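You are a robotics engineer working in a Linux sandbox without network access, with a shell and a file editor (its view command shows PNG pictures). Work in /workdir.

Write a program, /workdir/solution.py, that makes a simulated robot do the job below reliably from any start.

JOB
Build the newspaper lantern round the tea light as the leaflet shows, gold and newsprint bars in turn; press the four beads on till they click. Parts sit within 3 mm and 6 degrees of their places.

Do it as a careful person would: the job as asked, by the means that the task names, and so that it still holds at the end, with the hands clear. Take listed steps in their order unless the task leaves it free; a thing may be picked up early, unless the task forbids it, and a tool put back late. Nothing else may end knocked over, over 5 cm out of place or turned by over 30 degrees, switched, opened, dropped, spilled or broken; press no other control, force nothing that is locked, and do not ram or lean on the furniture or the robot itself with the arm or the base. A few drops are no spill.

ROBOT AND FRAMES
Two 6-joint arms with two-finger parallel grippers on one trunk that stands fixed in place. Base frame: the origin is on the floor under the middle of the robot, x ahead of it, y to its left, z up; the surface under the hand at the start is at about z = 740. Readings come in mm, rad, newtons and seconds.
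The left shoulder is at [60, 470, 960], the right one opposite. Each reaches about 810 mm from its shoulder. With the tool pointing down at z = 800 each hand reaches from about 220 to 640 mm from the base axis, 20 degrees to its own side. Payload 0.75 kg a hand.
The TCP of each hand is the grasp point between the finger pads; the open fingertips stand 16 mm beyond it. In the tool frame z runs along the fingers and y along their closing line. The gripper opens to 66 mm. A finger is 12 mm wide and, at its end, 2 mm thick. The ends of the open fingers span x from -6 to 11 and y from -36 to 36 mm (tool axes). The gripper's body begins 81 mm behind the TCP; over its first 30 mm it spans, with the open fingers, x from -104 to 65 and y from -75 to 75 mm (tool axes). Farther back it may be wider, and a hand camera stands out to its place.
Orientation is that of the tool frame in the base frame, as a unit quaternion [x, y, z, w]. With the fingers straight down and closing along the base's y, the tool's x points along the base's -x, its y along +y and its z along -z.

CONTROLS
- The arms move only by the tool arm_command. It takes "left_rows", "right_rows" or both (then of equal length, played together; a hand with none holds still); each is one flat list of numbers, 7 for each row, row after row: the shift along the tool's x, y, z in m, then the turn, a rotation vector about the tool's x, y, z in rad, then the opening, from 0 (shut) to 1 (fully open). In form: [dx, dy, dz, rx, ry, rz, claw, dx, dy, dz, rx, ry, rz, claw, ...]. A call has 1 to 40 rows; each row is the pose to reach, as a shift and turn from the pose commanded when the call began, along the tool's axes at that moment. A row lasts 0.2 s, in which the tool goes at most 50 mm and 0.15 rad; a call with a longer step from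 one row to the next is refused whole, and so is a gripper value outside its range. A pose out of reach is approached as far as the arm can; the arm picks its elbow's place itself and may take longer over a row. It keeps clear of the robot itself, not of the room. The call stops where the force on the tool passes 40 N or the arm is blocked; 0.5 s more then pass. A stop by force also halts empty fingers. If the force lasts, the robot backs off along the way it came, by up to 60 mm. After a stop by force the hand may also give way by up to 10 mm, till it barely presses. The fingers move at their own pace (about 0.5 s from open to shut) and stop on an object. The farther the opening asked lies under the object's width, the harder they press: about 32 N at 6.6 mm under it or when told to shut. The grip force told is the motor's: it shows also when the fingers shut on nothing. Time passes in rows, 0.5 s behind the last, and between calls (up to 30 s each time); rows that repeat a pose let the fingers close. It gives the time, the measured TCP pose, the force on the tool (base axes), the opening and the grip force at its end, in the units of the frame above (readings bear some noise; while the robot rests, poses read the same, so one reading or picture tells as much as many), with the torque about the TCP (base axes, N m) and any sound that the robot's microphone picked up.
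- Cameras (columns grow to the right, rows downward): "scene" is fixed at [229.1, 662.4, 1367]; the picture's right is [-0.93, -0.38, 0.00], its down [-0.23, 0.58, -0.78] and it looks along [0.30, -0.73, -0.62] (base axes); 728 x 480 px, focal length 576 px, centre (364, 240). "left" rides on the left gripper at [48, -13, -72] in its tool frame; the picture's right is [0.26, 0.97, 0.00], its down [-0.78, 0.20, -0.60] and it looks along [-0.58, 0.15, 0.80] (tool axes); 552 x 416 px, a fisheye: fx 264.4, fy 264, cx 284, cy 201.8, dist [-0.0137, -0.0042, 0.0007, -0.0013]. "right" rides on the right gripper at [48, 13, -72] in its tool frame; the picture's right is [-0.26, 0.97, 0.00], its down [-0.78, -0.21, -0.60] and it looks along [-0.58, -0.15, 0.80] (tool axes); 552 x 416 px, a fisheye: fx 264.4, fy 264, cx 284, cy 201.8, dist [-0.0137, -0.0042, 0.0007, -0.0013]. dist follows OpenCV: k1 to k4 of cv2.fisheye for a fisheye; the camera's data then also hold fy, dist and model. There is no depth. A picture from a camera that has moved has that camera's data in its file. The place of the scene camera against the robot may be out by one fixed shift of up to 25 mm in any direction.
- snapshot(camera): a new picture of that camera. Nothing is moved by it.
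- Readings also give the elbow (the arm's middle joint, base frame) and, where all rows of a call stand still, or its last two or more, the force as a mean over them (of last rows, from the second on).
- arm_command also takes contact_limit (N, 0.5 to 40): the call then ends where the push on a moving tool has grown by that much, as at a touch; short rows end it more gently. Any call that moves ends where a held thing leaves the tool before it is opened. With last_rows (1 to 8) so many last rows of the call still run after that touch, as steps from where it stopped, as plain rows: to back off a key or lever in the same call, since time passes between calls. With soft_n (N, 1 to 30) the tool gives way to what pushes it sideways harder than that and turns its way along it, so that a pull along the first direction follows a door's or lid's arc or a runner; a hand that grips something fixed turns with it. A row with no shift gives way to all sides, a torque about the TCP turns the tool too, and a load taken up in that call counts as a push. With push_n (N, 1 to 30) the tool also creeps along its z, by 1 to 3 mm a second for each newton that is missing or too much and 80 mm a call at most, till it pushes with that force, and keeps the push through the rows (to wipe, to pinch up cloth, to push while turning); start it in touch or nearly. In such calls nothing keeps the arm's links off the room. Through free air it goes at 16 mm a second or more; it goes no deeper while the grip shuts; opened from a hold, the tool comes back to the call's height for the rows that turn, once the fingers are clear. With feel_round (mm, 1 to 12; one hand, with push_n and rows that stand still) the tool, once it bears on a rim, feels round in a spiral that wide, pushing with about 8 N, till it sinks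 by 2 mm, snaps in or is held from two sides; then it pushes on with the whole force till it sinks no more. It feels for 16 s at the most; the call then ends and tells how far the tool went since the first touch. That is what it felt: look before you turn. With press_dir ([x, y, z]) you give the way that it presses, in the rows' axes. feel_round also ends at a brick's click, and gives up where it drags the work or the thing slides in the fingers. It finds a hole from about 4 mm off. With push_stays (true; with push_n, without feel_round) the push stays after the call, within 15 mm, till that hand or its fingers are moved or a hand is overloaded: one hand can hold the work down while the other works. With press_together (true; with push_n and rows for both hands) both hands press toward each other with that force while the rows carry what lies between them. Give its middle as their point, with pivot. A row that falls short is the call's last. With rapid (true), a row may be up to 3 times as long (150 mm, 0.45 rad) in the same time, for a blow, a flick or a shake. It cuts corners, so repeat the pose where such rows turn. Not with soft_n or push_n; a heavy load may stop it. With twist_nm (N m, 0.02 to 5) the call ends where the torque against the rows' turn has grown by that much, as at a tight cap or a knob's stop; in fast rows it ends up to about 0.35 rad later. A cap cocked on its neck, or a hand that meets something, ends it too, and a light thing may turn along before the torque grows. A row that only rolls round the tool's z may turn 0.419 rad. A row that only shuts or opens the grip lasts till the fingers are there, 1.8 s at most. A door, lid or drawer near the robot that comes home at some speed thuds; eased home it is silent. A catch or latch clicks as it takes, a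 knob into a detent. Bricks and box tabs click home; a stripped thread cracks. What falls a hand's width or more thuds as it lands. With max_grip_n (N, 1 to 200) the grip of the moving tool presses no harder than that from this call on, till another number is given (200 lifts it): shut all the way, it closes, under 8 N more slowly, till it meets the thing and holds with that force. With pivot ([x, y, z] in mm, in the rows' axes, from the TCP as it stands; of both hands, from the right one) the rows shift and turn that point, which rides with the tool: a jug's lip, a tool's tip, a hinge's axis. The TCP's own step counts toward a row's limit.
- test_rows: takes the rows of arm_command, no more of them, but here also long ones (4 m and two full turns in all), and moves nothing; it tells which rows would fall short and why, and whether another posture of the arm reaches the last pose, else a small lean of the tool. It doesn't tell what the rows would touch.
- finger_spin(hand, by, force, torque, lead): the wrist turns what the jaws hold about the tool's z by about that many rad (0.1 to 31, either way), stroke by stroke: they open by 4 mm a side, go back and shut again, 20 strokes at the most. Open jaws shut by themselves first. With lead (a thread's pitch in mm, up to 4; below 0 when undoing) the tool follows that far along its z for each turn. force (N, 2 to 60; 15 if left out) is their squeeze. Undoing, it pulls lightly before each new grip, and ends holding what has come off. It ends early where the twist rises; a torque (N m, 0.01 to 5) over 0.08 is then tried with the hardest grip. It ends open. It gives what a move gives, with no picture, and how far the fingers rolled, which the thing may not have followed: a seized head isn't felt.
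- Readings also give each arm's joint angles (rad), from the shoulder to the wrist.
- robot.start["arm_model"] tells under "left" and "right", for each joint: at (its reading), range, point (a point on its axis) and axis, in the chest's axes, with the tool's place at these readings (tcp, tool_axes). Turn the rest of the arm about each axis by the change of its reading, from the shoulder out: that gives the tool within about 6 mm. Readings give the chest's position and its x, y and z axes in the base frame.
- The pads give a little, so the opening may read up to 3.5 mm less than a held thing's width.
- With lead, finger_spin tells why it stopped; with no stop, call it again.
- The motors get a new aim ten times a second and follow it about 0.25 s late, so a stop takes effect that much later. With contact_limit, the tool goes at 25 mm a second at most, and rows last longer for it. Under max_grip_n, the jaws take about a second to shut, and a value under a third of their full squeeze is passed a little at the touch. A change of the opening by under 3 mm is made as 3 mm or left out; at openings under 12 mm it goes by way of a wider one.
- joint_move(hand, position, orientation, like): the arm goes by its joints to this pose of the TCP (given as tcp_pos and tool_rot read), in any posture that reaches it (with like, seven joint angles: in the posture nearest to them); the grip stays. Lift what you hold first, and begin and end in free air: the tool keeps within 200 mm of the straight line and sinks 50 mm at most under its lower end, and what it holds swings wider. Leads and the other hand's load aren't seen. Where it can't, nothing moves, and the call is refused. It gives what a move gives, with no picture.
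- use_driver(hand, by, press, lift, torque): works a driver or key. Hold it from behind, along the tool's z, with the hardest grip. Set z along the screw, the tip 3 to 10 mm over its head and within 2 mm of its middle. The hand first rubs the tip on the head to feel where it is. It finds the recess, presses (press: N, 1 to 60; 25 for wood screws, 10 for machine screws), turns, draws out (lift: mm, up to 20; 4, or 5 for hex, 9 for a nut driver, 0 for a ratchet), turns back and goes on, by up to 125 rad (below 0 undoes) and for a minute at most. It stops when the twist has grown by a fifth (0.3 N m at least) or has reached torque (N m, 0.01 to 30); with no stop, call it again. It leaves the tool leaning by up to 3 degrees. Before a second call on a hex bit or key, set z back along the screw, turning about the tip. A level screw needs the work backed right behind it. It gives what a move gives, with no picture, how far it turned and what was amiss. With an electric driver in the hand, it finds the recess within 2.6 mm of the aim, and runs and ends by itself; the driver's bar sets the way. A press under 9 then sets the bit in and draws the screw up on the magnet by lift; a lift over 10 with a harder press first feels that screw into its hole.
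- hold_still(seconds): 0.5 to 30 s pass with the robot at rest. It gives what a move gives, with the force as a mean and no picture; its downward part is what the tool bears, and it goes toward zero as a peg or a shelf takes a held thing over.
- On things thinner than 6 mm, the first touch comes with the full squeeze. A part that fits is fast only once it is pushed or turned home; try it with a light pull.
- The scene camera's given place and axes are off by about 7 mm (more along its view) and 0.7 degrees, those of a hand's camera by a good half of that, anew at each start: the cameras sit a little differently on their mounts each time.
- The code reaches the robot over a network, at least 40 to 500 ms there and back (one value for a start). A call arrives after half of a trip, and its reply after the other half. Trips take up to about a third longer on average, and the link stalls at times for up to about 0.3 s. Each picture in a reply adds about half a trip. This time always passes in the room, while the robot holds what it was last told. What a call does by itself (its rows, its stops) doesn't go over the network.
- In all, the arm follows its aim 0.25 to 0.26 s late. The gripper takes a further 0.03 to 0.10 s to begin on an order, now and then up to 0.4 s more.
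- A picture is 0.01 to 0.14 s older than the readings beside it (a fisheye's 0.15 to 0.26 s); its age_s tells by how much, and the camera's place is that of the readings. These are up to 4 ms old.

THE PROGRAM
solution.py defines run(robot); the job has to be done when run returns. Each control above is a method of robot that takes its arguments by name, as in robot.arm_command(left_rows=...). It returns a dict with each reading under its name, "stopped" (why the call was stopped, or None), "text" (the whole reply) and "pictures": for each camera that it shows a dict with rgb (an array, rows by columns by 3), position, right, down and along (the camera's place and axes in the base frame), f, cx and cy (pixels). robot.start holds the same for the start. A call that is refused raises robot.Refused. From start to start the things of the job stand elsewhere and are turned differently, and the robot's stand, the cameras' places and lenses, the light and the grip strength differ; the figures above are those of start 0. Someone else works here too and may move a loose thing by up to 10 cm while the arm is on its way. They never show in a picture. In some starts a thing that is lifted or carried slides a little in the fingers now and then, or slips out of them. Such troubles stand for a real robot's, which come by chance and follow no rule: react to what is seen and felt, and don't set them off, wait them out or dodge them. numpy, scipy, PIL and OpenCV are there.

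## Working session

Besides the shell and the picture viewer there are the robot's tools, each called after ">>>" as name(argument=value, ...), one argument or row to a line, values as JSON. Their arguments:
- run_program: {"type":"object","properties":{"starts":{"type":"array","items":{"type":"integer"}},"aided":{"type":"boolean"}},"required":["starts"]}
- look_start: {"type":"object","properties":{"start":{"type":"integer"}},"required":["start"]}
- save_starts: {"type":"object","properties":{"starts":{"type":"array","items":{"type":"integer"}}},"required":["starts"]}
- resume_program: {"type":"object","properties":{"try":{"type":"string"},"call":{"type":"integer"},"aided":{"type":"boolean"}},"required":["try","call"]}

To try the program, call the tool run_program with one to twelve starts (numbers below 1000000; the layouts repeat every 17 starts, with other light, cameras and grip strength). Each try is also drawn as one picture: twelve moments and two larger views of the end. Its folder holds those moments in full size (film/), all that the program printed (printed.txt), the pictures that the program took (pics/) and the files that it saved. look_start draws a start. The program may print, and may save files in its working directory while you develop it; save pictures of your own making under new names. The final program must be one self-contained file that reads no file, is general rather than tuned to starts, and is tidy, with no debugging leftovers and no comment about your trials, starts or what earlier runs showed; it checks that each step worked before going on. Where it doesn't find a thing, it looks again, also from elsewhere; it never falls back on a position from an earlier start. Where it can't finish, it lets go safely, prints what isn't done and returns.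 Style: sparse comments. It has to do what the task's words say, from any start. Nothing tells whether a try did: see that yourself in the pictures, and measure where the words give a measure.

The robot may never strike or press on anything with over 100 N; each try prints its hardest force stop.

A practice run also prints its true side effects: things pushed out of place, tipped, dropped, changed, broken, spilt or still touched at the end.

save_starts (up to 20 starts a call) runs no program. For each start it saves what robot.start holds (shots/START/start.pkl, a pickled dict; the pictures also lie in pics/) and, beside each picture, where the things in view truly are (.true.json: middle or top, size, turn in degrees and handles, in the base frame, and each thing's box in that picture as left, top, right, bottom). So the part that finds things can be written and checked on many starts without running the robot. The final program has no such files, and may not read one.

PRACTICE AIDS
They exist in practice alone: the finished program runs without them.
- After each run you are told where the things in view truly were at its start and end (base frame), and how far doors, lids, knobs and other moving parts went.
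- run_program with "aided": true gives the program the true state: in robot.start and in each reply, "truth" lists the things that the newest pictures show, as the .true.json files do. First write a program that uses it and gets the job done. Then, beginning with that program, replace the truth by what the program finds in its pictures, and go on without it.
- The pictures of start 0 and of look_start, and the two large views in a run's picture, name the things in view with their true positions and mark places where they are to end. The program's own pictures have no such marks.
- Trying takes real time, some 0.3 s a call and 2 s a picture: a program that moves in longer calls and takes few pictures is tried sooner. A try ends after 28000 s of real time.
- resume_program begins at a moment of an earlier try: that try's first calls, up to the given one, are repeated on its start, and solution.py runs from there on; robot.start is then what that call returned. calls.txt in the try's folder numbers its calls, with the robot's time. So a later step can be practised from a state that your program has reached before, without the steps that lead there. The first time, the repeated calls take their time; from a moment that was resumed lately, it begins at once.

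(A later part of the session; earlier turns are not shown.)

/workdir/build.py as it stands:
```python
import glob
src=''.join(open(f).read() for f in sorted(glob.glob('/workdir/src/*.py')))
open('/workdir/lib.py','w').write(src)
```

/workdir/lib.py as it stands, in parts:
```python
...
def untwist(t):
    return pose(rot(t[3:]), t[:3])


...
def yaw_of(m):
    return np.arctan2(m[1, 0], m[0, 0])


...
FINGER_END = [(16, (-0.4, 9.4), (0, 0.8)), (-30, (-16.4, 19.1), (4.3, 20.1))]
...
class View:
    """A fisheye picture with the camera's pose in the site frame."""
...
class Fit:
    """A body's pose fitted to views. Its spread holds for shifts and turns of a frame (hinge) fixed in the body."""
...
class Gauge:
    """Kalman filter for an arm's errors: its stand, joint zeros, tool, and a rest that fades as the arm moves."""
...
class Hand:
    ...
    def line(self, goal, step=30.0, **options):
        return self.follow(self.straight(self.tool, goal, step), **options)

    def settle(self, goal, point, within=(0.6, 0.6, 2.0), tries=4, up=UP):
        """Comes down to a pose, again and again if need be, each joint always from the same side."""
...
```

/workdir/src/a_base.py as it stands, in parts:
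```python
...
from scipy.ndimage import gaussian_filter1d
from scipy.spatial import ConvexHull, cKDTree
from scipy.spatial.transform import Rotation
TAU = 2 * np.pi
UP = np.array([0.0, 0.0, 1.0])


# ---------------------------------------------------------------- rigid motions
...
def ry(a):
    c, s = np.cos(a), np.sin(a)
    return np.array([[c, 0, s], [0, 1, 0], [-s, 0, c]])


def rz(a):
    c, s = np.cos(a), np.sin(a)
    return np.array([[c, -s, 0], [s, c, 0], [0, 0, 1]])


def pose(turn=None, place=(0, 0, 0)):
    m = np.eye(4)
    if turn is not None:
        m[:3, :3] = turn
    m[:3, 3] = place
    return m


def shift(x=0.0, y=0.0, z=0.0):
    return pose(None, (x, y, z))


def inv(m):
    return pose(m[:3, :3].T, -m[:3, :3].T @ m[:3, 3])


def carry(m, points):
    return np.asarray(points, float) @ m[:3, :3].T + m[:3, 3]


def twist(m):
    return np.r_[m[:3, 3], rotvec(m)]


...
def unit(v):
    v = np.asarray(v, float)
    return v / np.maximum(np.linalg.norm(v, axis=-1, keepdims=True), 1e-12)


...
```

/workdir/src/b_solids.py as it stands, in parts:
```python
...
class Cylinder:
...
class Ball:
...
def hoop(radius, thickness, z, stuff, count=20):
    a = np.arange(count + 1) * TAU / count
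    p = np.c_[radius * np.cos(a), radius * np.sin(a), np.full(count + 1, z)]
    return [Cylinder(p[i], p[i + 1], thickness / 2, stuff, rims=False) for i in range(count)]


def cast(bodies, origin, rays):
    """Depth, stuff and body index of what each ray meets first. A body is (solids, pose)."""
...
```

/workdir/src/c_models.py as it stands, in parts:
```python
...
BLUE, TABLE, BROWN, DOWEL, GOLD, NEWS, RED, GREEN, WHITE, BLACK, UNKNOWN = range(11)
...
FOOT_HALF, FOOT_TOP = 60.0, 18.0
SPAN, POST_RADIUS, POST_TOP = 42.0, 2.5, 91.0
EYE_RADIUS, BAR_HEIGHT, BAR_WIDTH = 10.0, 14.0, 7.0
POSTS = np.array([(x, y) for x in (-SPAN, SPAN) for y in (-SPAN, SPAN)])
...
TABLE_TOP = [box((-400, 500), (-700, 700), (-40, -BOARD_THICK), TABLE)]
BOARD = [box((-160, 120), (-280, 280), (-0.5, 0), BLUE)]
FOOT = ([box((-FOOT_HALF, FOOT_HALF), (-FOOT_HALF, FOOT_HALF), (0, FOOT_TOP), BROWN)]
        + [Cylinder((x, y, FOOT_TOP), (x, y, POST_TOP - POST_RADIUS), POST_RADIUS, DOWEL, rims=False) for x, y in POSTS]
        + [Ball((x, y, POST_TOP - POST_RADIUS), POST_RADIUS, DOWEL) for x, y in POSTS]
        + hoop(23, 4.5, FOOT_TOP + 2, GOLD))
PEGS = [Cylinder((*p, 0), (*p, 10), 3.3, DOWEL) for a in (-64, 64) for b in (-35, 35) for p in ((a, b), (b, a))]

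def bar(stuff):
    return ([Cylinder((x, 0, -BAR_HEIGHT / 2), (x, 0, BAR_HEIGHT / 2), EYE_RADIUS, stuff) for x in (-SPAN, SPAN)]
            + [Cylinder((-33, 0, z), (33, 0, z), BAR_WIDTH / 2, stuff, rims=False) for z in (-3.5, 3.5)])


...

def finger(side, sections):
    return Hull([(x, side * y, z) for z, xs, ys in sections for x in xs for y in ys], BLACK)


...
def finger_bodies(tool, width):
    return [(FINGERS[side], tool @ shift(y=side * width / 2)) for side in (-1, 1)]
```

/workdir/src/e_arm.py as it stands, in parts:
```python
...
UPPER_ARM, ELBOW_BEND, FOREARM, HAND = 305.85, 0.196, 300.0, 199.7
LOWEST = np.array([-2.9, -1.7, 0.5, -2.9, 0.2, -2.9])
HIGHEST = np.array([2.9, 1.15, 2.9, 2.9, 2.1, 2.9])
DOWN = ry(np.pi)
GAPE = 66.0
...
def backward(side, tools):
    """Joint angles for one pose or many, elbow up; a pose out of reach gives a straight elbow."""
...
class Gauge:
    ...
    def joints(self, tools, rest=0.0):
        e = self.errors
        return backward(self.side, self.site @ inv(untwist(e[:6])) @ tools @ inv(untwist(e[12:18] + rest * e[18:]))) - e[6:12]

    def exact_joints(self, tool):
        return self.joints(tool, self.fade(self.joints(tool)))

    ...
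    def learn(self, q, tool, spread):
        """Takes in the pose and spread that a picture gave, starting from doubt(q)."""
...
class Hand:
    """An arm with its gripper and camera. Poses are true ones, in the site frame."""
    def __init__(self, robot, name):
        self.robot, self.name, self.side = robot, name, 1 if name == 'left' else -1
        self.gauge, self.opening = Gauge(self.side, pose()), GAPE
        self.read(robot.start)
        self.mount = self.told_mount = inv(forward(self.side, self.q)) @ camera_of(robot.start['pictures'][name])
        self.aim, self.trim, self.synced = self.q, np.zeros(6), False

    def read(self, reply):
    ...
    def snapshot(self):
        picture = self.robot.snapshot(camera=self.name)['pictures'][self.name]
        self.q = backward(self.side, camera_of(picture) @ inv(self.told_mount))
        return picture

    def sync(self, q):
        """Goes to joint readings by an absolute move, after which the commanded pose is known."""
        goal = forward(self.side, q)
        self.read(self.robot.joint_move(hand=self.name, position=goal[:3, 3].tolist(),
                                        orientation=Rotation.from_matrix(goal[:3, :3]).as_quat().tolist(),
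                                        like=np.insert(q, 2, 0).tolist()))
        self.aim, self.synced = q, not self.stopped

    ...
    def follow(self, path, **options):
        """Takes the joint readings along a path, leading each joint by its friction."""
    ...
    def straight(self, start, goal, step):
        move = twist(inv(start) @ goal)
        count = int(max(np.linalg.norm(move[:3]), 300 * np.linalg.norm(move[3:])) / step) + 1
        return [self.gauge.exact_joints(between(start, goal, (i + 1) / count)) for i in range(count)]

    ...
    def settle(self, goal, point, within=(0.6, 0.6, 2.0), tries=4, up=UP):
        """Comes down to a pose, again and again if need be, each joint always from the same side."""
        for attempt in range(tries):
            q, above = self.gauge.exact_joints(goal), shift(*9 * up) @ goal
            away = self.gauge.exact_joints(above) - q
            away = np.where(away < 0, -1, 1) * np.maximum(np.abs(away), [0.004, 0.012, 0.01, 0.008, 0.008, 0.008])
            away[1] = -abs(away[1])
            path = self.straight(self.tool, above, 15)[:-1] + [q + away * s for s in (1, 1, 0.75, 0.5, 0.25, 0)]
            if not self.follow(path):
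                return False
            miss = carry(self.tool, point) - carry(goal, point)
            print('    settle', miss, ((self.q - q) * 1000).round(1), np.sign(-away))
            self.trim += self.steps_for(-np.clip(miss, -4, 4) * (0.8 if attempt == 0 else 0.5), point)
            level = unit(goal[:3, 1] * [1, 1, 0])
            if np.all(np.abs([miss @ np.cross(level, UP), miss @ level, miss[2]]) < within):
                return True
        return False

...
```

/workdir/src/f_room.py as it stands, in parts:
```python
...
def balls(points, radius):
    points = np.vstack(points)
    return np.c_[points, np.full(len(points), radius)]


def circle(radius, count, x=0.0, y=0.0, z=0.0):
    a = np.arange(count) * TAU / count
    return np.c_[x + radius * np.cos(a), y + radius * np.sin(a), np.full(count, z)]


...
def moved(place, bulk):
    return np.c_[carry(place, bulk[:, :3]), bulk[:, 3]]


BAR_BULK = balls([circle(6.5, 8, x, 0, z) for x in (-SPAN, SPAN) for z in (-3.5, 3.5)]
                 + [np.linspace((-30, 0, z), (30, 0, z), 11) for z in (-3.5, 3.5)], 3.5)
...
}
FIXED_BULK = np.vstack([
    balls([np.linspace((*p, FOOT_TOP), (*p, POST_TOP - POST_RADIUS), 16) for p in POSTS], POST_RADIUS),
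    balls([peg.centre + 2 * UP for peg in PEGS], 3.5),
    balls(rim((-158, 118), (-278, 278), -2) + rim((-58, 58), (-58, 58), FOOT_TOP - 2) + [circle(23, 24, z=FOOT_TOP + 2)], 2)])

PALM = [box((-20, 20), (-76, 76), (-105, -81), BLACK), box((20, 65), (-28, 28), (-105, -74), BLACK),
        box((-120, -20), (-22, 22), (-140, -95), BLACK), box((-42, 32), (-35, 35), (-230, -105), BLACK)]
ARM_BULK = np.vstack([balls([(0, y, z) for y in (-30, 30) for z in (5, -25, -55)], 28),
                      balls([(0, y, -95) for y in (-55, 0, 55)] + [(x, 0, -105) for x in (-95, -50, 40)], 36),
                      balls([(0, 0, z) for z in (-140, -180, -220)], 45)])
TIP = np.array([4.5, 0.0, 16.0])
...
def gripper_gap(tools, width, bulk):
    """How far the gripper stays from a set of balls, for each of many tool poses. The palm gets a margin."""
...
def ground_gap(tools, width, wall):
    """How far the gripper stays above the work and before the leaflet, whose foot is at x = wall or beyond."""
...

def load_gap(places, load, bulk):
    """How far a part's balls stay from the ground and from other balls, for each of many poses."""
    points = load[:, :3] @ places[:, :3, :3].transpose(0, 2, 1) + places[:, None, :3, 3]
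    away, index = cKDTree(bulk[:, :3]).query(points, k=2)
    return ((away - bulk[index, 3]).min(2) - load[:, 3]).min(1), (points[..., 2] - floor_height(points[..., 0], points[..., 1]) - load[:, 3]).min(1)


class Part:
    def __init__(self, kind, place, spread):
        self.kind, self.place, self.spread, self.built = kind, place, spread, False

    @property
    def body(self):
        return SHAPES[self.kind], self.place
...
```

View /workdir/v/m.png

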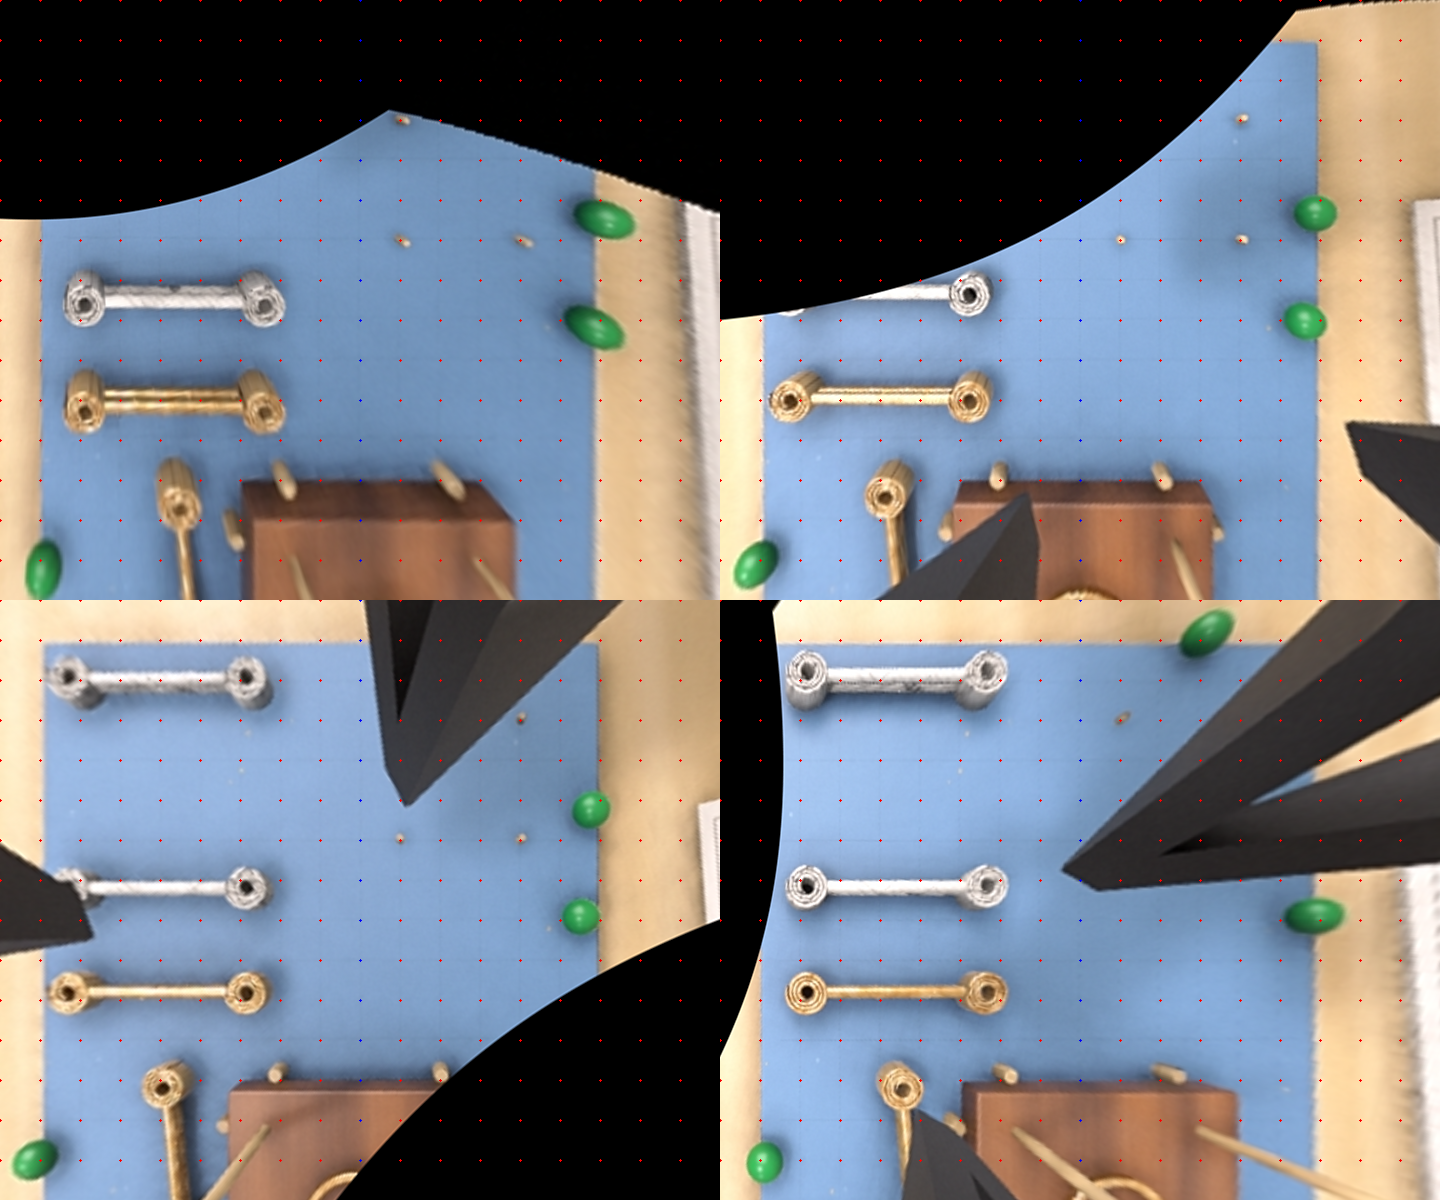

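```bash
cd /workdir && python - <<'E'
s=open('/workdir/src/f_room.py').read()
s=s.replace("    balls([peg.centre + 2 * UP for peg in PEGS], 3.5),\n","    balls([peg.centre + 2 * UP for peg in PEGS], 3.5),\n    balls([(x, y, 3) for x in (20, 80) for y in (-180, -240)], 3),\n")
s=s[:s.index("def load_gap")]+'''def load_gap(places, load, bulk):
    """How far a part stays from a set of balls, for each of many poses."""
    points = load[:, :3] @ places[:, :3, :3].transpose(0, 2, 1) + places[:, None, :3, 3]
    away, index = cKDTree(bulk[:, :3]).query(points, k=2)
    return ((away - bulk[index, 3]).min(2) - load[:, 3]).min(1)


def strain(q):
    """A cost for postures in which the arm is inexact: elbow or wrist nearly straight."""
    cost = ((np.maximum(1.0 - q[..., 2], 0) / 0.2) ** 2 + (np.maximum(0.8 - q[..., 4], 0) / 0.25) ** 2
            + 0.04 * (q[..., 3] ** 2 + q[..., 5] ** 2))
    return np.where(np.all((q > LOWEST) & (q < HIGHEST), -1), cost, np.inf)
'''
a=s.index("BAR_BULK = "); b=s.index("FIXED_BULK")
s=s[:a]+s[b:]
open('/workdir/src/f_room.py','w').write(s)
s=open('/workdir/src/c_models.py').read()
a=s.index("def bar(stuff)"); b=s.index("def finger(")
s=s[:a]+s[b:]
open('/workdir/src/c_models.py','w').write(s)
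s=open('/workdir/src/e_arm.py').read()
s=s.replace("LOWEST = np.array([-2.9, -1.7, 0.5, -2.9, 0.2, -2.9])","LOWEST = np.array([-2.9, -1.7, 0.55, -2.9, 0.3, -2.9])")
s=s.replace("self.aim, self.trim, self.synced = self.q, np.zeros(6), False\n","self.aim, self.trim, self.synced, self.load = self.q, np.zeros(6), False, None\n")
s=s.replace("            print('    settle', miss, ((self.q - q) * 1000).round(1), np.sign(-away))\n","            log('    settle', miss)\n")
open('/workdir/src/e_arm.py','w').write(s)
s=open('/workdir/src/a_base.py').read()
s=s.replace("UP = np.array([0.0, 0.0, 1.0])\n","UP = np.array([0.0, 0.0, 1.0])\nlog = print  # DEV\n")
open('/workdir/src/a_base.py','w').write(s)
E
cat > src/g_kinds.py <<'E'


# ---------------------------------------------------------------- the parts

def turns(count):
    return np.array([pose(rz(k * TAU / count)) for k in range(count)])


def grip_at(x, y, depth, heading, tilt):
    """The tool's pose on a part, with the lower corner of the fingertips at that depth."""
    return pose(rz(heading) @ ry(tilt) @ DOWN, (x, y, depth + 4.9 * abs(np.sin(tilt)))) @ shift(*-TIP)


class Kind:
    """What all parts of one sort share.

    under: from the part's origin down to its underside; mouth: the height at which it meets its place;
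    width: the gripper's reading on it; openings: to come down over it and to let it go;
    grips: tool poses on it, each with a cost.
    """

    def __init__(self, name, shape, bulk, symmetry, under, mouth, width, openings, grips):
        self.name, self.shape, self.bulk, self.turns = name, shape, bulk, turns(symmetry)
        self.under, self.mouth, self.width, (self.wide, self.loose) = under, mouth, width, openings
        self.grips, self.fees = (np.array(a) for a in zip(*grips))


TILTS = np.arange(-0.9, 0.65, 0.1)


def bar_kind(name, stuff):
    return Kind(name,
                [Cylinder((x, 0, -7), (x, 0, 7), EYE_RADIUS, stuff) for x in (-SPAN, SPAN)]
                + [Cylinder((-33, 0, z), (33, 0, z), 3.5, stuff, rims=False) for z in (-3.5, 3.5)],
                balls([circle(6.5, 8, x, 0, z) for x in (-SPAN, SPAN) for z in (-3.5, 3.5)]
                      + [np.linspace((-30, 0, z), (30, 0, z), 11) for z in (-3.5, 3.5)], 3.5),
                2, 7, POST_TOP, 4.8, (19, 12),
                [(grip_at(x, 0, -5, 0, tilt), (x / 22) ** 2 + (tilt / 0.6) ** 2)
                 for x in (-18, -9, 0, 9, 18) for tilt in TILTS if abs(x - 16 * np.tan(tilt)) < 22])


GOLD_BAR, NEWS_BAR = bar_kind('gold bar', GOLD), bar_kind('newsprint bar', NEWS)
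BARS = (GOLD_BAR, NEWS_BAR)
CROWN = Kind('crown',
             [Cylinder((x, y, -4), (x, y, 4), EYE_RADIUS, GOLD) for x, y in POSTS]
             + [Cylinder((*p * 0.58, 0), (*p * 0.85, 0), 3, GOLD, rims=False) for p in POSTS]
             + hoop(32.5, 4, -2, RED) + hoop(32.5, 4, 2, RED),
             np.vstack([balls([circle(6, 8, *p) for p in POSTS], 4), balls([circle(32.5, 40, z=z) for z in (-2, 2)], 2),
                        balls([(*p * s, 0) for p in POSTS for s in (0.64, 0.72, 0.8)], 3)]),
             4, 4, POST_TOP, 2.5, (18, 10),
             [(pose(rz(a)) @ grip_at(32.5, 0, -3.3, heading, tilt), (a / 0.5) ** 2 + (tilt / 0.4) ** 2)
              for a in (-0.35, 0, 0.35) for heading in (-np.pi / 2, np.pi / 2) for tilt in TILTS[1::2]])
LIGHT = Kind('tea light',
             [Cylinder((0, 0, 0), (0, 0, 18), 19, WHITE), Cylinder((0, 0, 18), (0, 0, 34), 3, GOLD, rims=False)],
             balls([circle(15, 16, z=4), circle(15, 16, z=14), (0, 0, 24), (0, 0, 32)], 4),
             24, 0, FOOT_TOP + 4.5, 35.7, (51, 44),
             [(grip_at(0, 0, 7, 0, tilt), (tilt / 0.5) ** 2) for tilt in TILTS])
BEAD = Kind('bead', [Ball((0, 0, 0), 8.8, GREEN)], balls([(0, 0, 0)], 9), 24, 7, POST_TOP, 16.5, (28, 23),
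            [(pose(ry(tilt) @ DOWN) @ shift(-TIP[0], 0, -13), min((tilt / 0.7) ** 2, 1 + abs(tilt)))
             for tilt in np.arange(-3.15, 3.1, 0.15)])


class Part:
    def __init__(self, kind, place, spread):
        self.kind, self.rest, self.spread = kind, place, spread
        self.hand, self.grasp, self.built = None, None, False

    @property
    def place(self):
        return self.hand.tool @ self.grasp if self.hand else self.rest

    @place.setter
    def place(self, place):
        self.rest, self.grasp = place, inv(self.hand.tool) @ place if self.hand else None

    @property
    def body(self):
        return self.kind.shape, self.place

    @property
    def bulk(self):
        return moved(self.place, self.kind.bulk)
E
cat > src/i_cell.py <<'E'


# ---------------------------------------------------------------- moving about and looking

class Trouble(Exception):
    """A step did not go as it should."""


class Cell:
    """The two hands among the parts."""

    def __init__(self, robot):
        self.robot, self.hands = robot, [Hand(robot, 'left'), Hand(robot, 'right')]
        self.parts, self.foot, self.wall = [], pose(), 152.0

    def other(self, hand):
        return self.hands[hand is self.hands[0]]

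    def bulk(self, without=None):
        return np.vstack([FIXED_BULK] + [p.bulk for p in self.parts if p is not without and not p.hand])

    def gap(self, tools, width, bulk):
        near = cKDTree(tools[:, :3, 3]).query(bulk[:, :3], distance_upper_bound=230)[0] < np.inf
        return np.minimum(gripper_gap(tools, width, bulk[near]), ground_gap(tools, width, self.wall))

    def rate(self, hand, tools, widths, bulk, rises=(0,), comfort=6.0):
        """A cost for each tool pose, and for the way straight up from it; infinite where it won't do."""
        flat = tools.reshape(-1, 4, 4)
        cost = np.maximum(strain(hand.gauge.joints(flat)), strain(hand.gauge.joints(shift(z=rises[-1]) @ flat)) - 1)
        gap = np.full(len(flat), 80.0)
        for rise in rises:
            for width in widths:
                fit = np.flatnonzero(cost < np.inf)
                if len(fit):
                    gap[fit] = np.minimum(gap[fit], self.gap(shift(z=rise) @ flat[fit], width, bulk))
                    cost[gap < 0.1 * comfort] = np.inf
        return (cost + 3 * np.maximum(1 - gap / comfort, 0) ** 2).reshape(tools.shape[:-2])

    @staticmethod
    def arm_bulk(hand, q=None):
        q = hand.q if q is None else q
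        tool = hand.gauge.tool(q)
        wrist = hand.gauge.tool(q * [1, 1, 1, 1, 0, 1])
        forearm = carry(tool, (0, 0, -HAND)) - np.arange(1, 6)[:, None] * 60 * wrist[:3, 2]
        return np.vstack([moved(tool, ARM_BULK), balls([forearm], 45)])

    def apart(self, hand, path, bulk):
        """The least room between an arm on its path and a set of balls."""
        own = np.vstack([self.arm_bulk(hand, q) for q in path])
        return (cdist(own[:, :3], bulk[:, :3]) - own[:, 3:] - bulk[:, 3]).min()

    def route(self, hand, goal):
        """Joint readings along a way to the goal, raised at the shoulder as far as the things below ask for."""
        count = int(np.abs((goal - hand.q) * [4, 4, 3, 2, 2, 1]).max() / 0.25) + 5
        share = np.linspace(0, 1, 2 * count + 1)[:, None]
        hump = np.sin(np.pi * share) ** 0.7 * np.eye(6)[1]
        bulk, best = self.bulk(), None
        for lift in (0, 0.05, 0.1, 0.16, 0.24, 0.34, 0.48):
            path = hand.q + (goal - hand.q) * share - lift * np.nan_to_num(hump)
            tools = np.array([hand.gauge.tool(q) for q in path])
            gap = self.gap(tools, max(hand.width, hand.opening), bulk)
            if hand.load:
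                places, load = tools @ hand.load.grasp, hand.load.kind.bulk
                gap = np.minimum(gap, load_gap(places, load, bulk))
                gap = np.minimum(gap, [np.min(moved(p, load) @ [0, 0, 1, -1]) for p in places])
            gone = np.linalg.norm(tools[:, :3, 3] - tools[[0, -1], None, :3, 3], axis=2)
            spare = (gap - np.minimum((gap[[0, -1], None] + 0.15 * gone).min(0) - 2, 25)).min()
            if best is None or spare > best[0] + 1:
                best = spare, path[2::2]
            if spare >= 0:
                break
        return best[1]

    def travel(self, hand, tool):
        goal, other = hand.gauge.exact_joints(tool), self.other(hand)
        if strain(goal) == np.inf:
            raise Trouble('a pose is out of reach')
        self.travel_joints(hand, goal)

    def travel_joints(self, hand, goal):
        other = self.other(hand)
        if not hand.synced:
            hand.sync(hand.q)
        path = self.route(hand, goal)
        if not other.load and self.apart(hand, path, self.arm_bulk(other)) < min(
                20, self.apart(hand, [hand.q], self.arm_bulk(other)) - 3):
            self.park(other)
        hand.trim = np.zeros(6)
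        hand.follow(path)
        self.check(hand)

    def park(self, hand):
        home = backward(hand.side, pose(DOWN, (330, hand.side * 400, 1000)))
        if np.abs(hand.q - home).max() > 0.1:
            if not hand.synced:
                hand.sync(hand.q)
            hand.follow(self.route(hand, home))

    def check(self, hand):
        """Raises if the last move was cut short or the hand has lost what it held."""
        part = hand.load
        if part and ('left the tool' in (hand.stopped or '') or hand.width < part.kind.width * 0.4):
            self.parts.remove(part)
            hand.load = None
            raise Trouble(f'a {part.kind.name} slipped from the fingers')
        if hand.stopped:
            raise Trouble(hand.stopped)

    def blockers(self, hand):
        other = self.other(hand)
        return finger_bodies(hand.tool, hand.width) + finger_bodies(other.tool, other.width) + [(PALM, other.tool)]

    def bodies(self, without=None):
        return [p.body for p in self.parts if p is not without] + [(TABLE_TOP, pose())]

    def look(self, hand, reaches=(10, 4, 4)):
        """Takes a picture and lets the board and the foot in it correct the arm's gauge."""
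        picture = hand.snapshot()
        doubt, tool = hand.gauge.doubt(hand.q), hand.tool
        view = View(picture, tool @ hand.mount)
        fit = Fit([(view, BOARD + FOOT, self.blockers(hand) + self.bodies())], pose(), doubt, reaches, hinge=tool)
        if fit.cover > 0.5:
            hand.gauge.learn(hand.q, inv(fit.place) @ tool, fit.spread)
        view.camera, view.blockers = hand.tool @ hand.mount, self.blockers(hand)
        log('  look', hand.name, twist(inv(tool) @ hand.tool) * [1, 1, 1, 57, 57, 57], round(fit.cover, 2), fit.count)
        return view

    def fit(self, part, views, spread, reaches, hinge=np.eye(4)):
        others = self.bodies(part) + [(BOARD, pose()), (FOOT + PEGS, self.foot)]
        fit = Fit([(view, part.kind.shape, view.blockers + others) for view in views], part.place, spread, reaches, hinge=hinge)
        log('  fit', part.kind.name, twist(inv(part.place) @ fit.place) * [1, 1, 1, 57, 57, 57], round(fit.cover, 2), fit.count)
        return fit

    def vantage(self, hand, points, directions, distances, fees=0.0, avoid=None):
        """Brings a hand's camera to see some points from one of the directions, past the other hand's gripper."""
        target, other = points.mean(0), self.other(hand)
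        eyes = np.array([target + d * directions for d in distances]).reshape(-1, 3)
        fees = np.ravel([fees + np.zeros(len(directions)) + 0.7 * k for k in range(len(distances))])
        along = unit(target - eyes)
        across = unit(np.cross(along, UP + [1e-3, 0, 0]))
        frames = np.tile(np.eye(4), (len(eyes), 1, 1))
        frames[:, :3] = np.stack([np.cross(across, along), across, along, eyes], -1)
        # The target is to show just above the fingertips.
        mounts = np.array([pose(rz(roll) @ ry(0.3)) @ shift(*-hand.mount[:3, 3]) for roll in np.arange(8) * TAU / 8])
        tools = frames[:, None] @ mounts
        cost = 0.4 * self.rate(hand, tools, (GAPE,), self.bulk(), comfort=150) + fees[:, None]
        avoid = [other.q] if avoid is None else avoid
        bulk = np.vstack([self.arm_bulk(other, q) for q in avoid])
        gripper = finger_bodies(other.gauge.tool(avoid[0]), other.width) + [(PALM, other.gauge.tool(avoid[0]))]
        best = np.inf, None
        for i, j in zip(*np.unravel_index(np.argsort(cost, None), cost.shape)):
            if cost[i, j] >= best[0]:
                break
            hidden = np.mean(cast(gripper, eyes[i], unit(points - eyes[i]))[0] < np.linalg.norm(points - eyes[i], axis=1) - 3)
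            q = hand.gauge.exact_joints(tools[i, j])
            total = cost[i, j] + 6 * hidden + 0.1 * np.abs(q - hand.q).max()
            if total < best[0] and strain(q) < np.inf and self.apart(hand, [q], bulk) > 8:
                best = total, q
        if best[1] is None:
            raise Trouble('no view of the work')
        hand.opening = GAPE
        log('  vantage', round(best[0], 2), best[1])
        if np.abs(best[1] - hand.q).max() > 0.1:
            self.travel_joints(hand, best[1])
E
sed -i 's/from scipy.spatial import ConvexHull, cKDTree/from scipy.spatial import ConvexHull, cKDTree\nfrom scipy.spatial.distance import cdist/' src/a_base.py
```

```text
(no output)
```

```bash
cd /workdir && cat > src/k_job.py <<'E'


# ---------------------------------------------------------------- the job

def slot(x, y, z, yaw=0.0):
    return pose(rz(yaw), (x, y, z))


def layer(index):
    z = FOOT_TOP + 7 + 14 * index
    return [slot(0, s, z) if index % 2 else slot(s, 0, z, np.pi / 2) for s in (SPAN, -SPAN)]


STEPS = ([(LIGHT, [slot(0, 0, FOOT_TOP)])] + [(BARS[i % 2], layer(i)) for i in range(4)]
         + [(CROWN, [slot(0, 0, 78)]), (BEAD, [slot(x, y, 89) for x, y in POSTS[::-1]])])
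AROUND = np.array([rz(a) @ ry(-e)[:, 0] for e in (0.45, 0.7, 0.95) for a in np.arange(18) * TAU / 18])


def offset(part, seat):
    """How far the part's points are from a seat, sideways and upward, at the most."""
    points = part.kind.bulk[:, :3]
    moves = carry(part.place, points) - np.array([carry(seat @ turn, points) for turn in part.kind.turns])
    moves = moves[np.argmin(np.abs(moves).sum((1, 2)))]
    if len(part.kind.turns) > 4:
        moves[:, :2] = moves[:, :2].mean(0)
    return np.linalg.norm(moves[:, :2], axis=1).max(), moves[:, 2].max()


class Builder(Finder):
    def rate_release(self, hand, kind, tools, bulk):
        top = max(POST_TOP + 10 - tools[..., 2, 3].min(), 20)
        return self.rate(hand, tools, (kind.width + 2, kind.loose), bulk, np.linspace(2, top, 4))

    def plan(self, part, targets, fees=0.0):
        """The cheapest way to take a part to one of the targets: cost, hand, the part's turn, grip, target."""
        kind, best = part.kind, (np.inf,)
        for hand in self.hands:
            take = self.rate(hand, (part.place @ kind.turns)[:, None] @ kind.grips, (kind.wide,), self.bulk(), (0, 15, 40))
            usable = np.flatnonzero(np.isfinite(take.min(0)))
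            if len(usable):
                give = self.rate_release(hand, kind, targets[:, None] @ kind.grips[usable], self.bulk(part))
                cost = give + np.reshape(fees, (-1, 1)) + take.min(0)[usable] + kind.fees[usable]
                target, grip = np.unravel_index(np.argmin(cost), cost.shape)
                if cost.min() < best[0]:
                    best = cost.min(), hand, kind.turns[np.argmin(take[:, usable[grip]])], kind.grips[usable[grip]], target
        return best

    def confirm(self, part, hand):
        """Looks whether a loose part still lies where it did, and refines its pose."""
        fit = self.fit(part, [self.look(hand)], part.spread, (12, 5, 4))
        if fit.cover < 0.45 or fit.count < 8:
            self.parts.remove(part)
            raise Trouble(f'a {part.kind.name} is not where it was')
        part.place = fit.place

    def pick(self, hand, part, grip):
        kind = part.kind
        hover = shift(z=42) @ part.place @ grip
        hand.opening = GAPE if self.gap(hover[None], GAPE, self.bulk())[0] > 12 else kind.wide
        self.travel(hand, hover)
        self.confirm(part, hand)
        hand.opening = kind.wide
        for _ in range(3):
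            hand.settle(part.place @ grip, TIP, (1.5, 0.9, 1.3), 3)
            self.check(hand)
            self.confirm(part, hand)
            miss = twist(shift(*-TIP) @ inv(hand.tool) @ part.place @ grip @ shift(*TIP))
            if np.all(np.abs(miss[:3]) < (2.5, 1.4, 2.2)):
                break
        hand.grip(0)
        log('  shut', hand.width, miss * [1, 1, 1, 57, 57, 57])
        part.hand, hand.load = hand, part
        part.grasp = shift(*TIP) @ untwist(miss * [1, 0, 1, 0, 1, 0]) @ shift(*-TIP) @ inv(grip)
        self.check(hand)
        hand.line(shift(z=40) @ hand.tool, 15)
        self.check(hand)

    def release(self, hand, rise):
        part = hand.load
        part.rest, part.hand, hand.load = part.place, None, None
        hand.grip(part.kind.loose)
        hand.line(shift(z=rise) @ hand.tool, 12)
        self.check(hand)

    def measure(self, hand, cameras):
        """Finds the foot and the held part in new pictures."""
        part, views = hand.load, [self.look(h) for h in cameras]
        others = self.bodies() + [(BOARD, pose())]
        foot = Fit([(view, FOOT, view.blockers + others) for view in views], self.foot,
                   (0.6, 0.6, 0.2, 0.001, 0.001, 0.008), (4, 4), prior=pose())
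        self.foot = foot.place
        spread = np.array([3, 0.8, 3, 0.03, 0.12, 0.025]) * np.repeat([1, 0.01 if part.kind is BEAD else 1], 3)
        fit = self.fit(part, views, spread, (14, 7, 4, 4), inv(part.grasp) @ shift(*TIP))
        part.place = fit.place
        log('  foot', twist(self.foot) * [1, 1, 1, 57, 57, 57], 'part', twist(part.place) * [1, 1, 1, 57, 57, 57])
        return fit

    def put(self, hand, place):
        part, watcher = hand.load, self.other(hand)
        kind = part.kind
        seats = place @ kind.turns
        cost = self.rate_release(hand, kind, self.foot @ seats @ inv(part.grasp), self.bulk())
        seat = seats[np.argmin(cost)]
        touch, above = (z + kind.under - seat[2, 3] for z in (kind.mouth, POST_TOP + 14))
        bottom = 2.5 if kind is BEAD else 0.5

        def goal(rise):
            return shift(z=rise) @ self.foot @ seat @ inv(part.grasp)

        self.travel(hand, goal(above))
        sight = unit(carry(goal(touch) @ hand.mount, (0, 0, 0)) - part.place[:3, 3])
        self.vantage(watcher, carry(shift(z=touch) @ seat, kind.bulk[::3, :3]), AROUND, (170, 200, 240),
                     3 * (AROUND @ sight) ** 2, [hand.gauge.exact_joints(goal(r)) for r in (touch, 0, above + 15)])
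        if above > touch + 20:
            hand.line(goal(touch + 14), 12)
        self.measure(hand, (hand, watcher))
        for _ in range(3):
            for _ in range(3):
                hand.settle(goal(touch + 4), part.grasp[:3, 3], (0.6, 0.6, 1.5))
                self.check(hand)
                self.measure(hand, (hand, watcher))
                log('  offset', offset(part, self.foot @ seat))
                if offset(part, self.foot @ seat)[0] < 1.2:
                    break
            depth = max(touch - 10, bottom)
            hand.line(goal(depth), 2.5)
            self.check(hand)
            self.measure(hand, (hand, watcher))
            aside, up = offset(part, self.foot @ seat)
            log('  entered', aside, up, touch)
            if aside < 2.5 and up < touch - 2:
                break
            hand.line(shift(z=14) @ hand.tool, 5)
        else:
            raise Trouble(f'a {kind.name} does not go into its place')
        if depth > bottom:
            hand.line(shift(z=bottom - up) @ hand.tool, 6)
            self.check(hand)
        self.release(hand, above)
        part.place = self.foot @ seat
        fit = self.fit(part, [self.look(hand), self.look(watcher)], (1.5, 1.5, 4, 0.03, 0.06, 0.03), (10, 4, 4))
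        part.place, part.built = fit.place, True
        log('  placed', offset(part, self.foot @ seat))

    def fill(self, kind, places):
        """Puts one part of a kind into one of the places, and tells which."""
        targets = np.vstack([self.foot @ place @ kind.turns for place in places])
        plans = [(self.plan(part, targets), part) for part in self.parts if part.kind is kind and not part.built]
        (cost, hand, turn, grip, target), part = min(plans, key=lambda entry: entry[0][0])
        log('=====', kind.name, [round(p[0][0], 1) for p in plans], hand.name, part.place[:3, 3], twist(grip @ shift(*TIP) @ pose(DOWN)))
        part.place = part.place @ turn
        self.pick(hand, part, grip)
        self.put(hand, places[target // len(kind.turns)])
        return target // len(kind.turns)
E
cat > src/j_find.py <<'E'


class Finder(Cell):
    def calibrate(self, hand):
        """Finds how the camera truly sits on the hand, from pictures of the fingers at two openings."""
        sights = []
        for opening in (30, GAPE):
            hand.grip(opening)
            ends = [finger(side, [(z, xs, np.add(ys, hand.width / 2)) for z, xs, ys in FINGER_END]) for side in (-1, 1)]
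            sights.append((View(hand.snapshot(), hand.mount), ends, []))
        fit = Fit(sights, pose(), [3] * 3 + [0.005] * 3, (25, 10, 4, 4))
        hand.mount = inv(fit.place) @ hand.mount
E
cat > aided.py <<'E'
# dev scaffolding: truth for detection, logging
import sys,pickle,time; sys.path.insert(0,'/workdir')
import lib
from lib import *
np.set_printoptions(precision=2,suppress=True,linewidth=200)
KIND={'gold bar':GOLD_BAR,'newsprint bar':NEWS_BAR,'bangle crown':CROWN,'battery tea light':LIGHT,'top bead':BEAD}
KINDS={k.name:k for k in KIND.values()}
FLAT=np.diag(np.square([3,3,.2,.003,.003,.1]))
class Spy:
    def __init__(s,robot): s.r=robot; s.start=robot.start; s.truth=robot.start.get('truth',[]); s.n=0
    def __getattr__(s,name):
        def f(**k):
            r=getattr(s.r,name)(**k); s.truth=r.get('truth',s.truth); s.n+=1
            t=[l for l in r['text'].split('\n') if 'click' in l or 'sound' in l or 'hear' in l or 'thud' in l]
            if t or r.get('stopped'): print('  !!',name,r.get('stopped'),t)
            return r
        return f
def truth(tr,S): return [(KIND[t['name']],pose(rz(np.radians(t['yaw'])),np.array(t['centre'])-S[:3,3]+[0,0,{LIGHT:-18,BEAD:-1}.get(KIND[t['name']],0)]),t['tilt']) for t in tr if t['name'] in KIND]
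class Aided(Builder):
    def __init__(s,robot):
        super().__init__(Spy(robot)); s.book=[]
    def begin(s):
        tr=s.robot.start['truth']; F=[t['centre'] for t in tr if t['name']=='lantern foot'][0]; s.S=shift(F[0],F[1],752)
        s.parts=[Part(k,p,FLAT*(np.diag([1,1,1,1,1,1e-4]) if k in(BEAD,LIGHT) else 1)) for k,p,t in truth(tr,s.S)]
        for h in s.hands:
            h.gauge=Gauge(h.side,s.S); s.travel(h,pose(DOWN,[-130,h.side*170,230])); s.calibrate(h); s.look(h,(40,20,8,4,4))
    def say(s,P):
        T=truth(s.robot.truth,s.S)
        if not T: return ''
        k,p,t=min(T,key=lambda a:np.linalg.norm(a[1][:3,3]-P[:3,3])); return f"TRUE {k.name} {p[:3,3]} yaw {np.degrees(yaw_of(p)):.0f} tilt {t}"
    def fit(s,part,*a,**k):
        f=super().fit(part,*a,**k); print('     ',f.place[:3,3],s.say(f.place),'call',s.robot.n); return f
    def look(s,h,*a):
        v=super().look(h,*a)
        s.book.append(dict(tag='',h=h.name,cam=dict(f=v.focal[0],fy=v.focal[1],cx=v.centre[0],cy=v.centre[1],dist=v.dist),camera=v.camera,tools=[x.tool for x in s.hands],widths=[x.width for x in s.hands],truth=s.robot.truth,parts=[(p.kind.name,p.place,bool(p.hand)) for p in s.parts]))
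        return v
    def dump(s,name):
        H=[{k:v for k,v in h.__dict__.items() if k not in('robot','load','reply')} for h in s.hands]
        pickle.dump((H,[(p.kind.name,p.place,p.spread,p.built) for p in s.parts],s.foot,s.S,s.robot.n),open(name,'wb')); print('dumped',name,s.robot.n)
    def restore(s,name):
        H,P,s.foot,s.S,s.robot.n=pickle.load(open(name,'rb'))
        for h,d in zip(s.hands,H): h.__dict__.update(d)
        s.parts=[]
        for k,p,sp,b in P: s.parts.append(Part(KINDS[k],p,sp)); s.parts[-1].built=b
    def save(s): pickle.dump(s.book,open('log.pkl','wb'))
E
python build.py
cat > t13.py <<'E'
from aided import *
import glob
class R: pass
for st in [int(a) for a in sys.argv[1:]]:
    r=R(); r.start=pickle.load(open(f'shots/{st}/start.pkl','rb'))
    import json; tr=json.load(open(f'shots/{st}/pics/000_scene.true.json'))['things']
    b=Aided(r); F=[t['centre'] for t in tr if t['name']=='lantern foot'][0]; S=shift(F[0],F[1],752)
    b.parts=[Part(k,p,FLAT) for k,p,t in truth(tr,S)]; b.wall=max(152,max(p.bulk[:,0].max() for p in b.parts)+8)
    for h in b.hands: h.gauge=Gauge(h.side,S)
    print('start',st,F); t0=time.time()
    for kind,places in STEPS:
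        places=list(places)
        while places:
            targets=np.vstack([p@kind.turns for p in places])
            plans=[(b.plan(p,targets),p) for p in b.parts if p.kind is kind and not p.built]
            if not plans: print('missing'); break
            pl,part=min(plans,key=lambda e:e[0][0])
            if pl[0]<np.inf:
                cost,hand,turn,grip,t=pl; G=grip@shift(*TIP)
                print(f' {kind.name:14}',[round(float(p[0][0]),1) for p in plans],hand.name,G[:3,3].round(),'tilt %.2f'%np.arcsin(G[2,0]),hand.gauge.joints(part.place@turn@grip)[[2,4]],hand.gauge.joints(targets[t]@grip)[[2,4]])
            else: t=0; print(' NONE',kind.name,part.place[:3,3])
            part.place=targets[t]; part.built=True; places.pop(t//len(kind.turns))
    print(time.time()-t0)
E
python t13.py 0 4
```

```text
start 0 [508.0, -10.0, 797.0]
 tea light      [1.1] right [0. 0. 9.] tilt -0.40 [1.17 0.8 ] [0.96 0.82]
 gold bar       [2.2, 0.7, 0.9, 0.9] right [-9.  0. -4.] tilt -0.30 [1.31 0.79] [0.94 1.03]
 gold bar       [9.7, 6.7, 3.7] right [ 0.  0. -1.] tilt -0.90 [1.87 0.77] [0.86 0.9 ]
 newsprint bar  [1.0, 0.7, 2.0, 0.7] right [ 0.  0. -4.] tilt 0.30 [1.57 1.15] [0.93 1.07]
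 newsprint bar  [1.0, 4.1, 2.0] left [ 0.  0. -3.] tilt -0.50 [1.15 0.71] [0.98 0.94]
 gold bar       [2.4, 0.9] left [ 0.  0. -3.] tilt 0.40 [1.27 1.36] [0.93 1.01]
 gold bar       [6.4] left [ 0.  0. -1.] tilt -0.90 [1.97 0.49] [0.76 0.93]
 newsprint bar  [0.7, 2.0] right [ 0.  0. -3.] tilt 0.40 [1.16 1.41] [1.03 1.01]
 newsprint bar  [2.0] left [ 0.  0. -3.] tilt 0.40 [1.44 1.32] [0.89 1.08]
 crown          [2.2] left [32.  0. -1.] tilt 0.40 [1.54 0.86] [0.84 1.1 ]
 bead           [0.6, 0.6, 1.0, 1.7] right [ 0.  0. -3.] tilt -0.15 [1.34 0.86] [0.95 1.2 ]
 bead           [0.9, 1.6, 1.7] left [ 1.  0. -3.] tilt -0.30 [1.23 0.79] [1.1  0.97]
 bead           [1.6, 1.7] right [ 1.  0. -3.] tilt -0.45 [1.06 0.81] [0.97 0.86]
 bead           [4.4] right [-2.  0. -2.] tilt 0.75 [1.1  0.76] [0.81 0.78]
7.345899820327759
start 4 [508.0, -10.0, 797.0]
 tea light      [1.2] right [0. 0. 9.] tilt -0.40 [1.43 0.85] [0.96 0.82]
 gold bar       [inf, 0.6, 0.9, 0.6] right [ 0.  0. -4.] tilt 0.30 [1.44 1.21] [0.94 1.03]
 gold bar       [inf, 6.7, 3.7] right [ 0.  0. -1.] tilt -0.90 [2.08 0.78] [0.86 0.9 ]
 newsprint bar  [2.7, 1.5, 1.9, 1.0] right [-9.  0. -4.] tilt -0.30 [1.38 1.06] [0.93 1.07]
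 newsprint bar  [2.7, 2.4, 1.9] left [-9.  0. -3.] tilt 0.50 [1.59 1.26] [0.97 0.94]
 gold bar       [inf, 0.9] left [ 0.  0. -3.] tilt 0.40 [1.27 1.36] [0.93 1.01]
 NONE gold bar [103. -27.   7.]
 newsprint bar  [2.8, 1.8] right [ 9.  0. -4.] tilt -0.30 [1.19 0.84] [0.78 1.18]
 newsprint bar  [2.8] left [ 9.  0. -4.] tilt 0.30 [1.76 0.55] [0.81 1.18]
 crown          [2.3] left [32.  0. -1.] tilt 0.40 [1.37 0.79] [0.84 1.1 ]
 bead           [0.7, 0.8, 0.6, 2.3] right [ 0.  0. -3.] tilt -0.15 [1.48 0.79] [0.95 1.2 ]
 bead           [1.7, 1.7, 2.3] right [ 1.  0. -3.] tilt -0.45 [1.13 0.82] [0.97 0.86]
 bead           [1.7, 2.4] right [ 1.  0. -3.] tilt -0.45 [1.15 0.87] [0.96 0.87]
 bead           [3.7] right [ 2.  0. -2.] tilt -0.75 [0.97 0.74] [0.91 0.6 ]
6.462253093719482
```

```bash
cd /workdir && cat > solution.py <<'E'
import sys; sys.path.insert(0,'/workdir')
from aided import *
def run(robot):
    b=Aided(robot); b.begin(); t0=time.time()
    try:
        for i,(kind,places) in enumerate(STEPS):
            places=list(places)
            while places:
                try: places.pop(b.fill(kind,places))
                except Trouble as e:
                    print('TROUBLE',e)
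                    if 'not where' not in str(e): raise
                    for k,p,t in truth(b.robot.start['truth']+b.robot.truth,b.S)[::-1]:
                        if k is kind and all(np.linalg.norm(q.place[:3,3]-p[:3,3])>8 for q in b.parts): b.parts.append(Part(k,p,FLAT)); break
                b.dump(f'state{i}_{len(places)}.pkl'); print('time',time.time()-t0)
    finally: b.save()
E
```

```text
(no output)
```

>>> run_program(
  starts=[0],
  aided=true,
)

```text
start 0: the program ran to its end; ended at 722 s after 405 calls; force stops 0; side effects: none; picture: runs/017_start0/film.png
truly, at the start (base frame, mm): battery tea light middle [367.0, 43.0, 770.0], turned -70.0 degrees; gold bar middle [474.0, 137.0, 759.0], turned 159.0 degrees; gold bar middle [420.0, -28.0, 759.0], turned 85.0 degrees; newsprint bar middle [573.0, 123.0, 759.0], turned 114.0 degrees; newsprint bar middle [413.0, -165.0, 759.0], turned 0.0 degrees; gold bar middle [413.0, 195.0, 759.0], turned 0.0 degrees; gold bar middle [413.0, -115.0, 759.0], turned 0.0 degrees; newsprint bar middle [416.0, 274.0, 757.0], turned 139.0 degrees; newsprint bar middle [413.0, -265.0, 759.0], turned 0.0 degrees; bangle crown middle [541.0, 243.0, 756.0], turned -94.0 degrees; top bead middle [564.0, -287.0, 760.0], turned 38.0 degrees; top bead middle [351.0, -33.0, 760.0], turned 141.0 degrees; top bead middle [621.0, -203.0, 760.0], turned -69.0 degrees; top bead middle [616.0, -151.0, 760.0], turned -47.0 degrees; lantern foot middle [508.0, -10.0, 797.0], turned -90.0 degrees; blue work board middle [488.0, -10.0, 751.0], turned -90.0 degrees
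truly, at the end (base frame, mm): battery tea light middle [509.0, -10.0, 788.0], turned 31.0 degrees; gold bar middle [551.0, -9.0, 805.0], turned 91.0 degrees; gold bar middle [467.0, -10.0, 777.0], turned 91.0 degrees; newsprint bar middle [507.0, 32.0, 791.0], turned -179.0 degrees; newsprint bar middle [508.0, -52.0, 819.0], turned -179.0 degrees; gold bar middle [466.0, -10.0, 805.0], turned 91.0 degrees; gold bar middle [551.0, -9.0, 777.0], turned 91.0 degrees; newsprint bar middle [508.0, 32.0, 819.0], turned 0.0 degrees; newsprint bar middle [509.0, -52.0, 791.0], turned -179.0 degrees; bangle crown middle [509.0, -9.0, 830.0], turned -89.0 degrees; top bead middle [467.0, -53.0, 844.0], turned 60.0 degrees; top bead middle [466.0, 32.0, 844.0], turned 173.0 degrees; top bead middle [551.0, -51.0, 844.0], turned -97.0 degrees; top bead middle [550.0, 33.0, 844.0], turned -60.0 degrees; lantern foot middle [508.0, -10.0, 797.0], turned -89.0 degrees; blue work board middle [488.0, -10.0, 751.0], turned -90.0 degrees
   [ 42.5  -41.94  91.93] TRUE bead [ 43. -41.  91.] yaw -97 tilt 0 call 381
  placed (np.float64(0.27614017236805505), np.float64(2.918397057121581))
dumped state6_1.pkl 381
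time 1402.2881128787994
===== bead [np.float64(4.0)] right [ 108. -141.    7.] [-1.69  0.   -2.48  0.    0.6   0.  ]
  look right [-0.22  0.26 -0.27  0.02 -0.06 -0.1 ] 1.0 164
  fit bead [-0.25  0.08 -0.02  0.   -0.    0.  ] 1.0 26
      [ 108.15 -140.79    6.98] TRUE bead [ 108. -141.    7.] yaw -47 tilt 0 call 383
    settle [-0.15 -0.06  0.57]
  look right [-0.16  0.08 -0.05  0.02  0.02 -0.01] 1.0 49
  fit bead [ 0.41  0.28 -0.04  0.   -0.    0.  ] 1.0 36
      [ 108.3  -141.26    6.94] TRUE bead [ 108. -141.    7.] yaw -47 tilt 0 call 385
  shut 16.3 [ 0.16  0.51  0.34  0.09 -0.17  0.2 ]
  vantage 0.56 [ 0.35  0.85  1.06  1.05  1.14 -0.76]
  look right [ 0.01 -0.15 -0.25  0.1   0.05  0.02] 0.99 133
  look left [-0.11  0.1  -0.03 -0.03 -0.02 -0.04] 0.97 107
  fit bead [ 0.4  -0.2   1.64  0.   -0.   -0.  ] 0.89 34
      [ 41.25  42.33 110.96] TRUE bead [ 41.  43. 110.] yaw -60 tilt 5 call 392
  foot [-0.07  0.01 -0.01 -0.    0.    0.07] part [  41.25   42.33  110.96    0.15   -0.01 -119.05]
    settle [-0.04 -0.69 -3.54]
    settle [-0.91  0.15 -1.25]
    settle [-1.11 -0.97 -2.75]
    settle [0.21 1.14 2.96]
  look right [0.02 0.04 0.   0.02 0.02 0.  ] 0.99 133
  look left [ 0.08  0.1   0.06 -0.    0.03 -0.06] 0.97 103
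  fit bead [ 0.01  0.    0.15 -0.   -0.    0.  ] 0.82 33
      [ 41.55  42.68 104.43] TRUE bead [ 42.  43. 103.] yaw -59 tilt 5 call 398
  foot [-0.11 -0.02 -0.   -0.   -0.    0.08] part [  41.55   42.68  104.43    0.01   -0.26 -119.15]
  offset (np.float64(0.6971168944126171), np.float64(15.427460620895602))
  look right [-0.01  0.22  0.02 -0.03  0.   -0.  ] 1.0 129
  look left [ 0.01  0.05 -0.01 -0.    0.   -0.01] 0.96 93
  fit bead [-0.08 -0.04 -0.41  0.    0.   -0.  ] 0.89 31
      [41.82 41.72 93.24] TRUE bead [42. 42. 92.] yaw -60 tilt 5 call 401
  foot [-0.14  0.    0.   -0.   -0.    0.09] part [  41.82   41.72   93.24   -0.02   -0.05 -119.43]
  entered 0.35043870692460977 4.241407561525463 9.0
  look right [-0.21 -0.21  0.29  0.04  0.01  0.01] 0.98 139
  look left [-0.07  0.07 -0.04 -0.01 -0.01  0.  ] 0.97 102
  fit bead [-0.11 -0.32  2.54  0.   -0.    0.  ] 0.93 43
      [41.58 42.32 91.54] TRUE bead [42. 43. 91.] yaw -60 tilt 0 call 405
  placed (np.float64(0.3342332184356575), np.float64(2.5367070870670716))
dumped state6_0.pkl 405
time 1541.2881264686584
```

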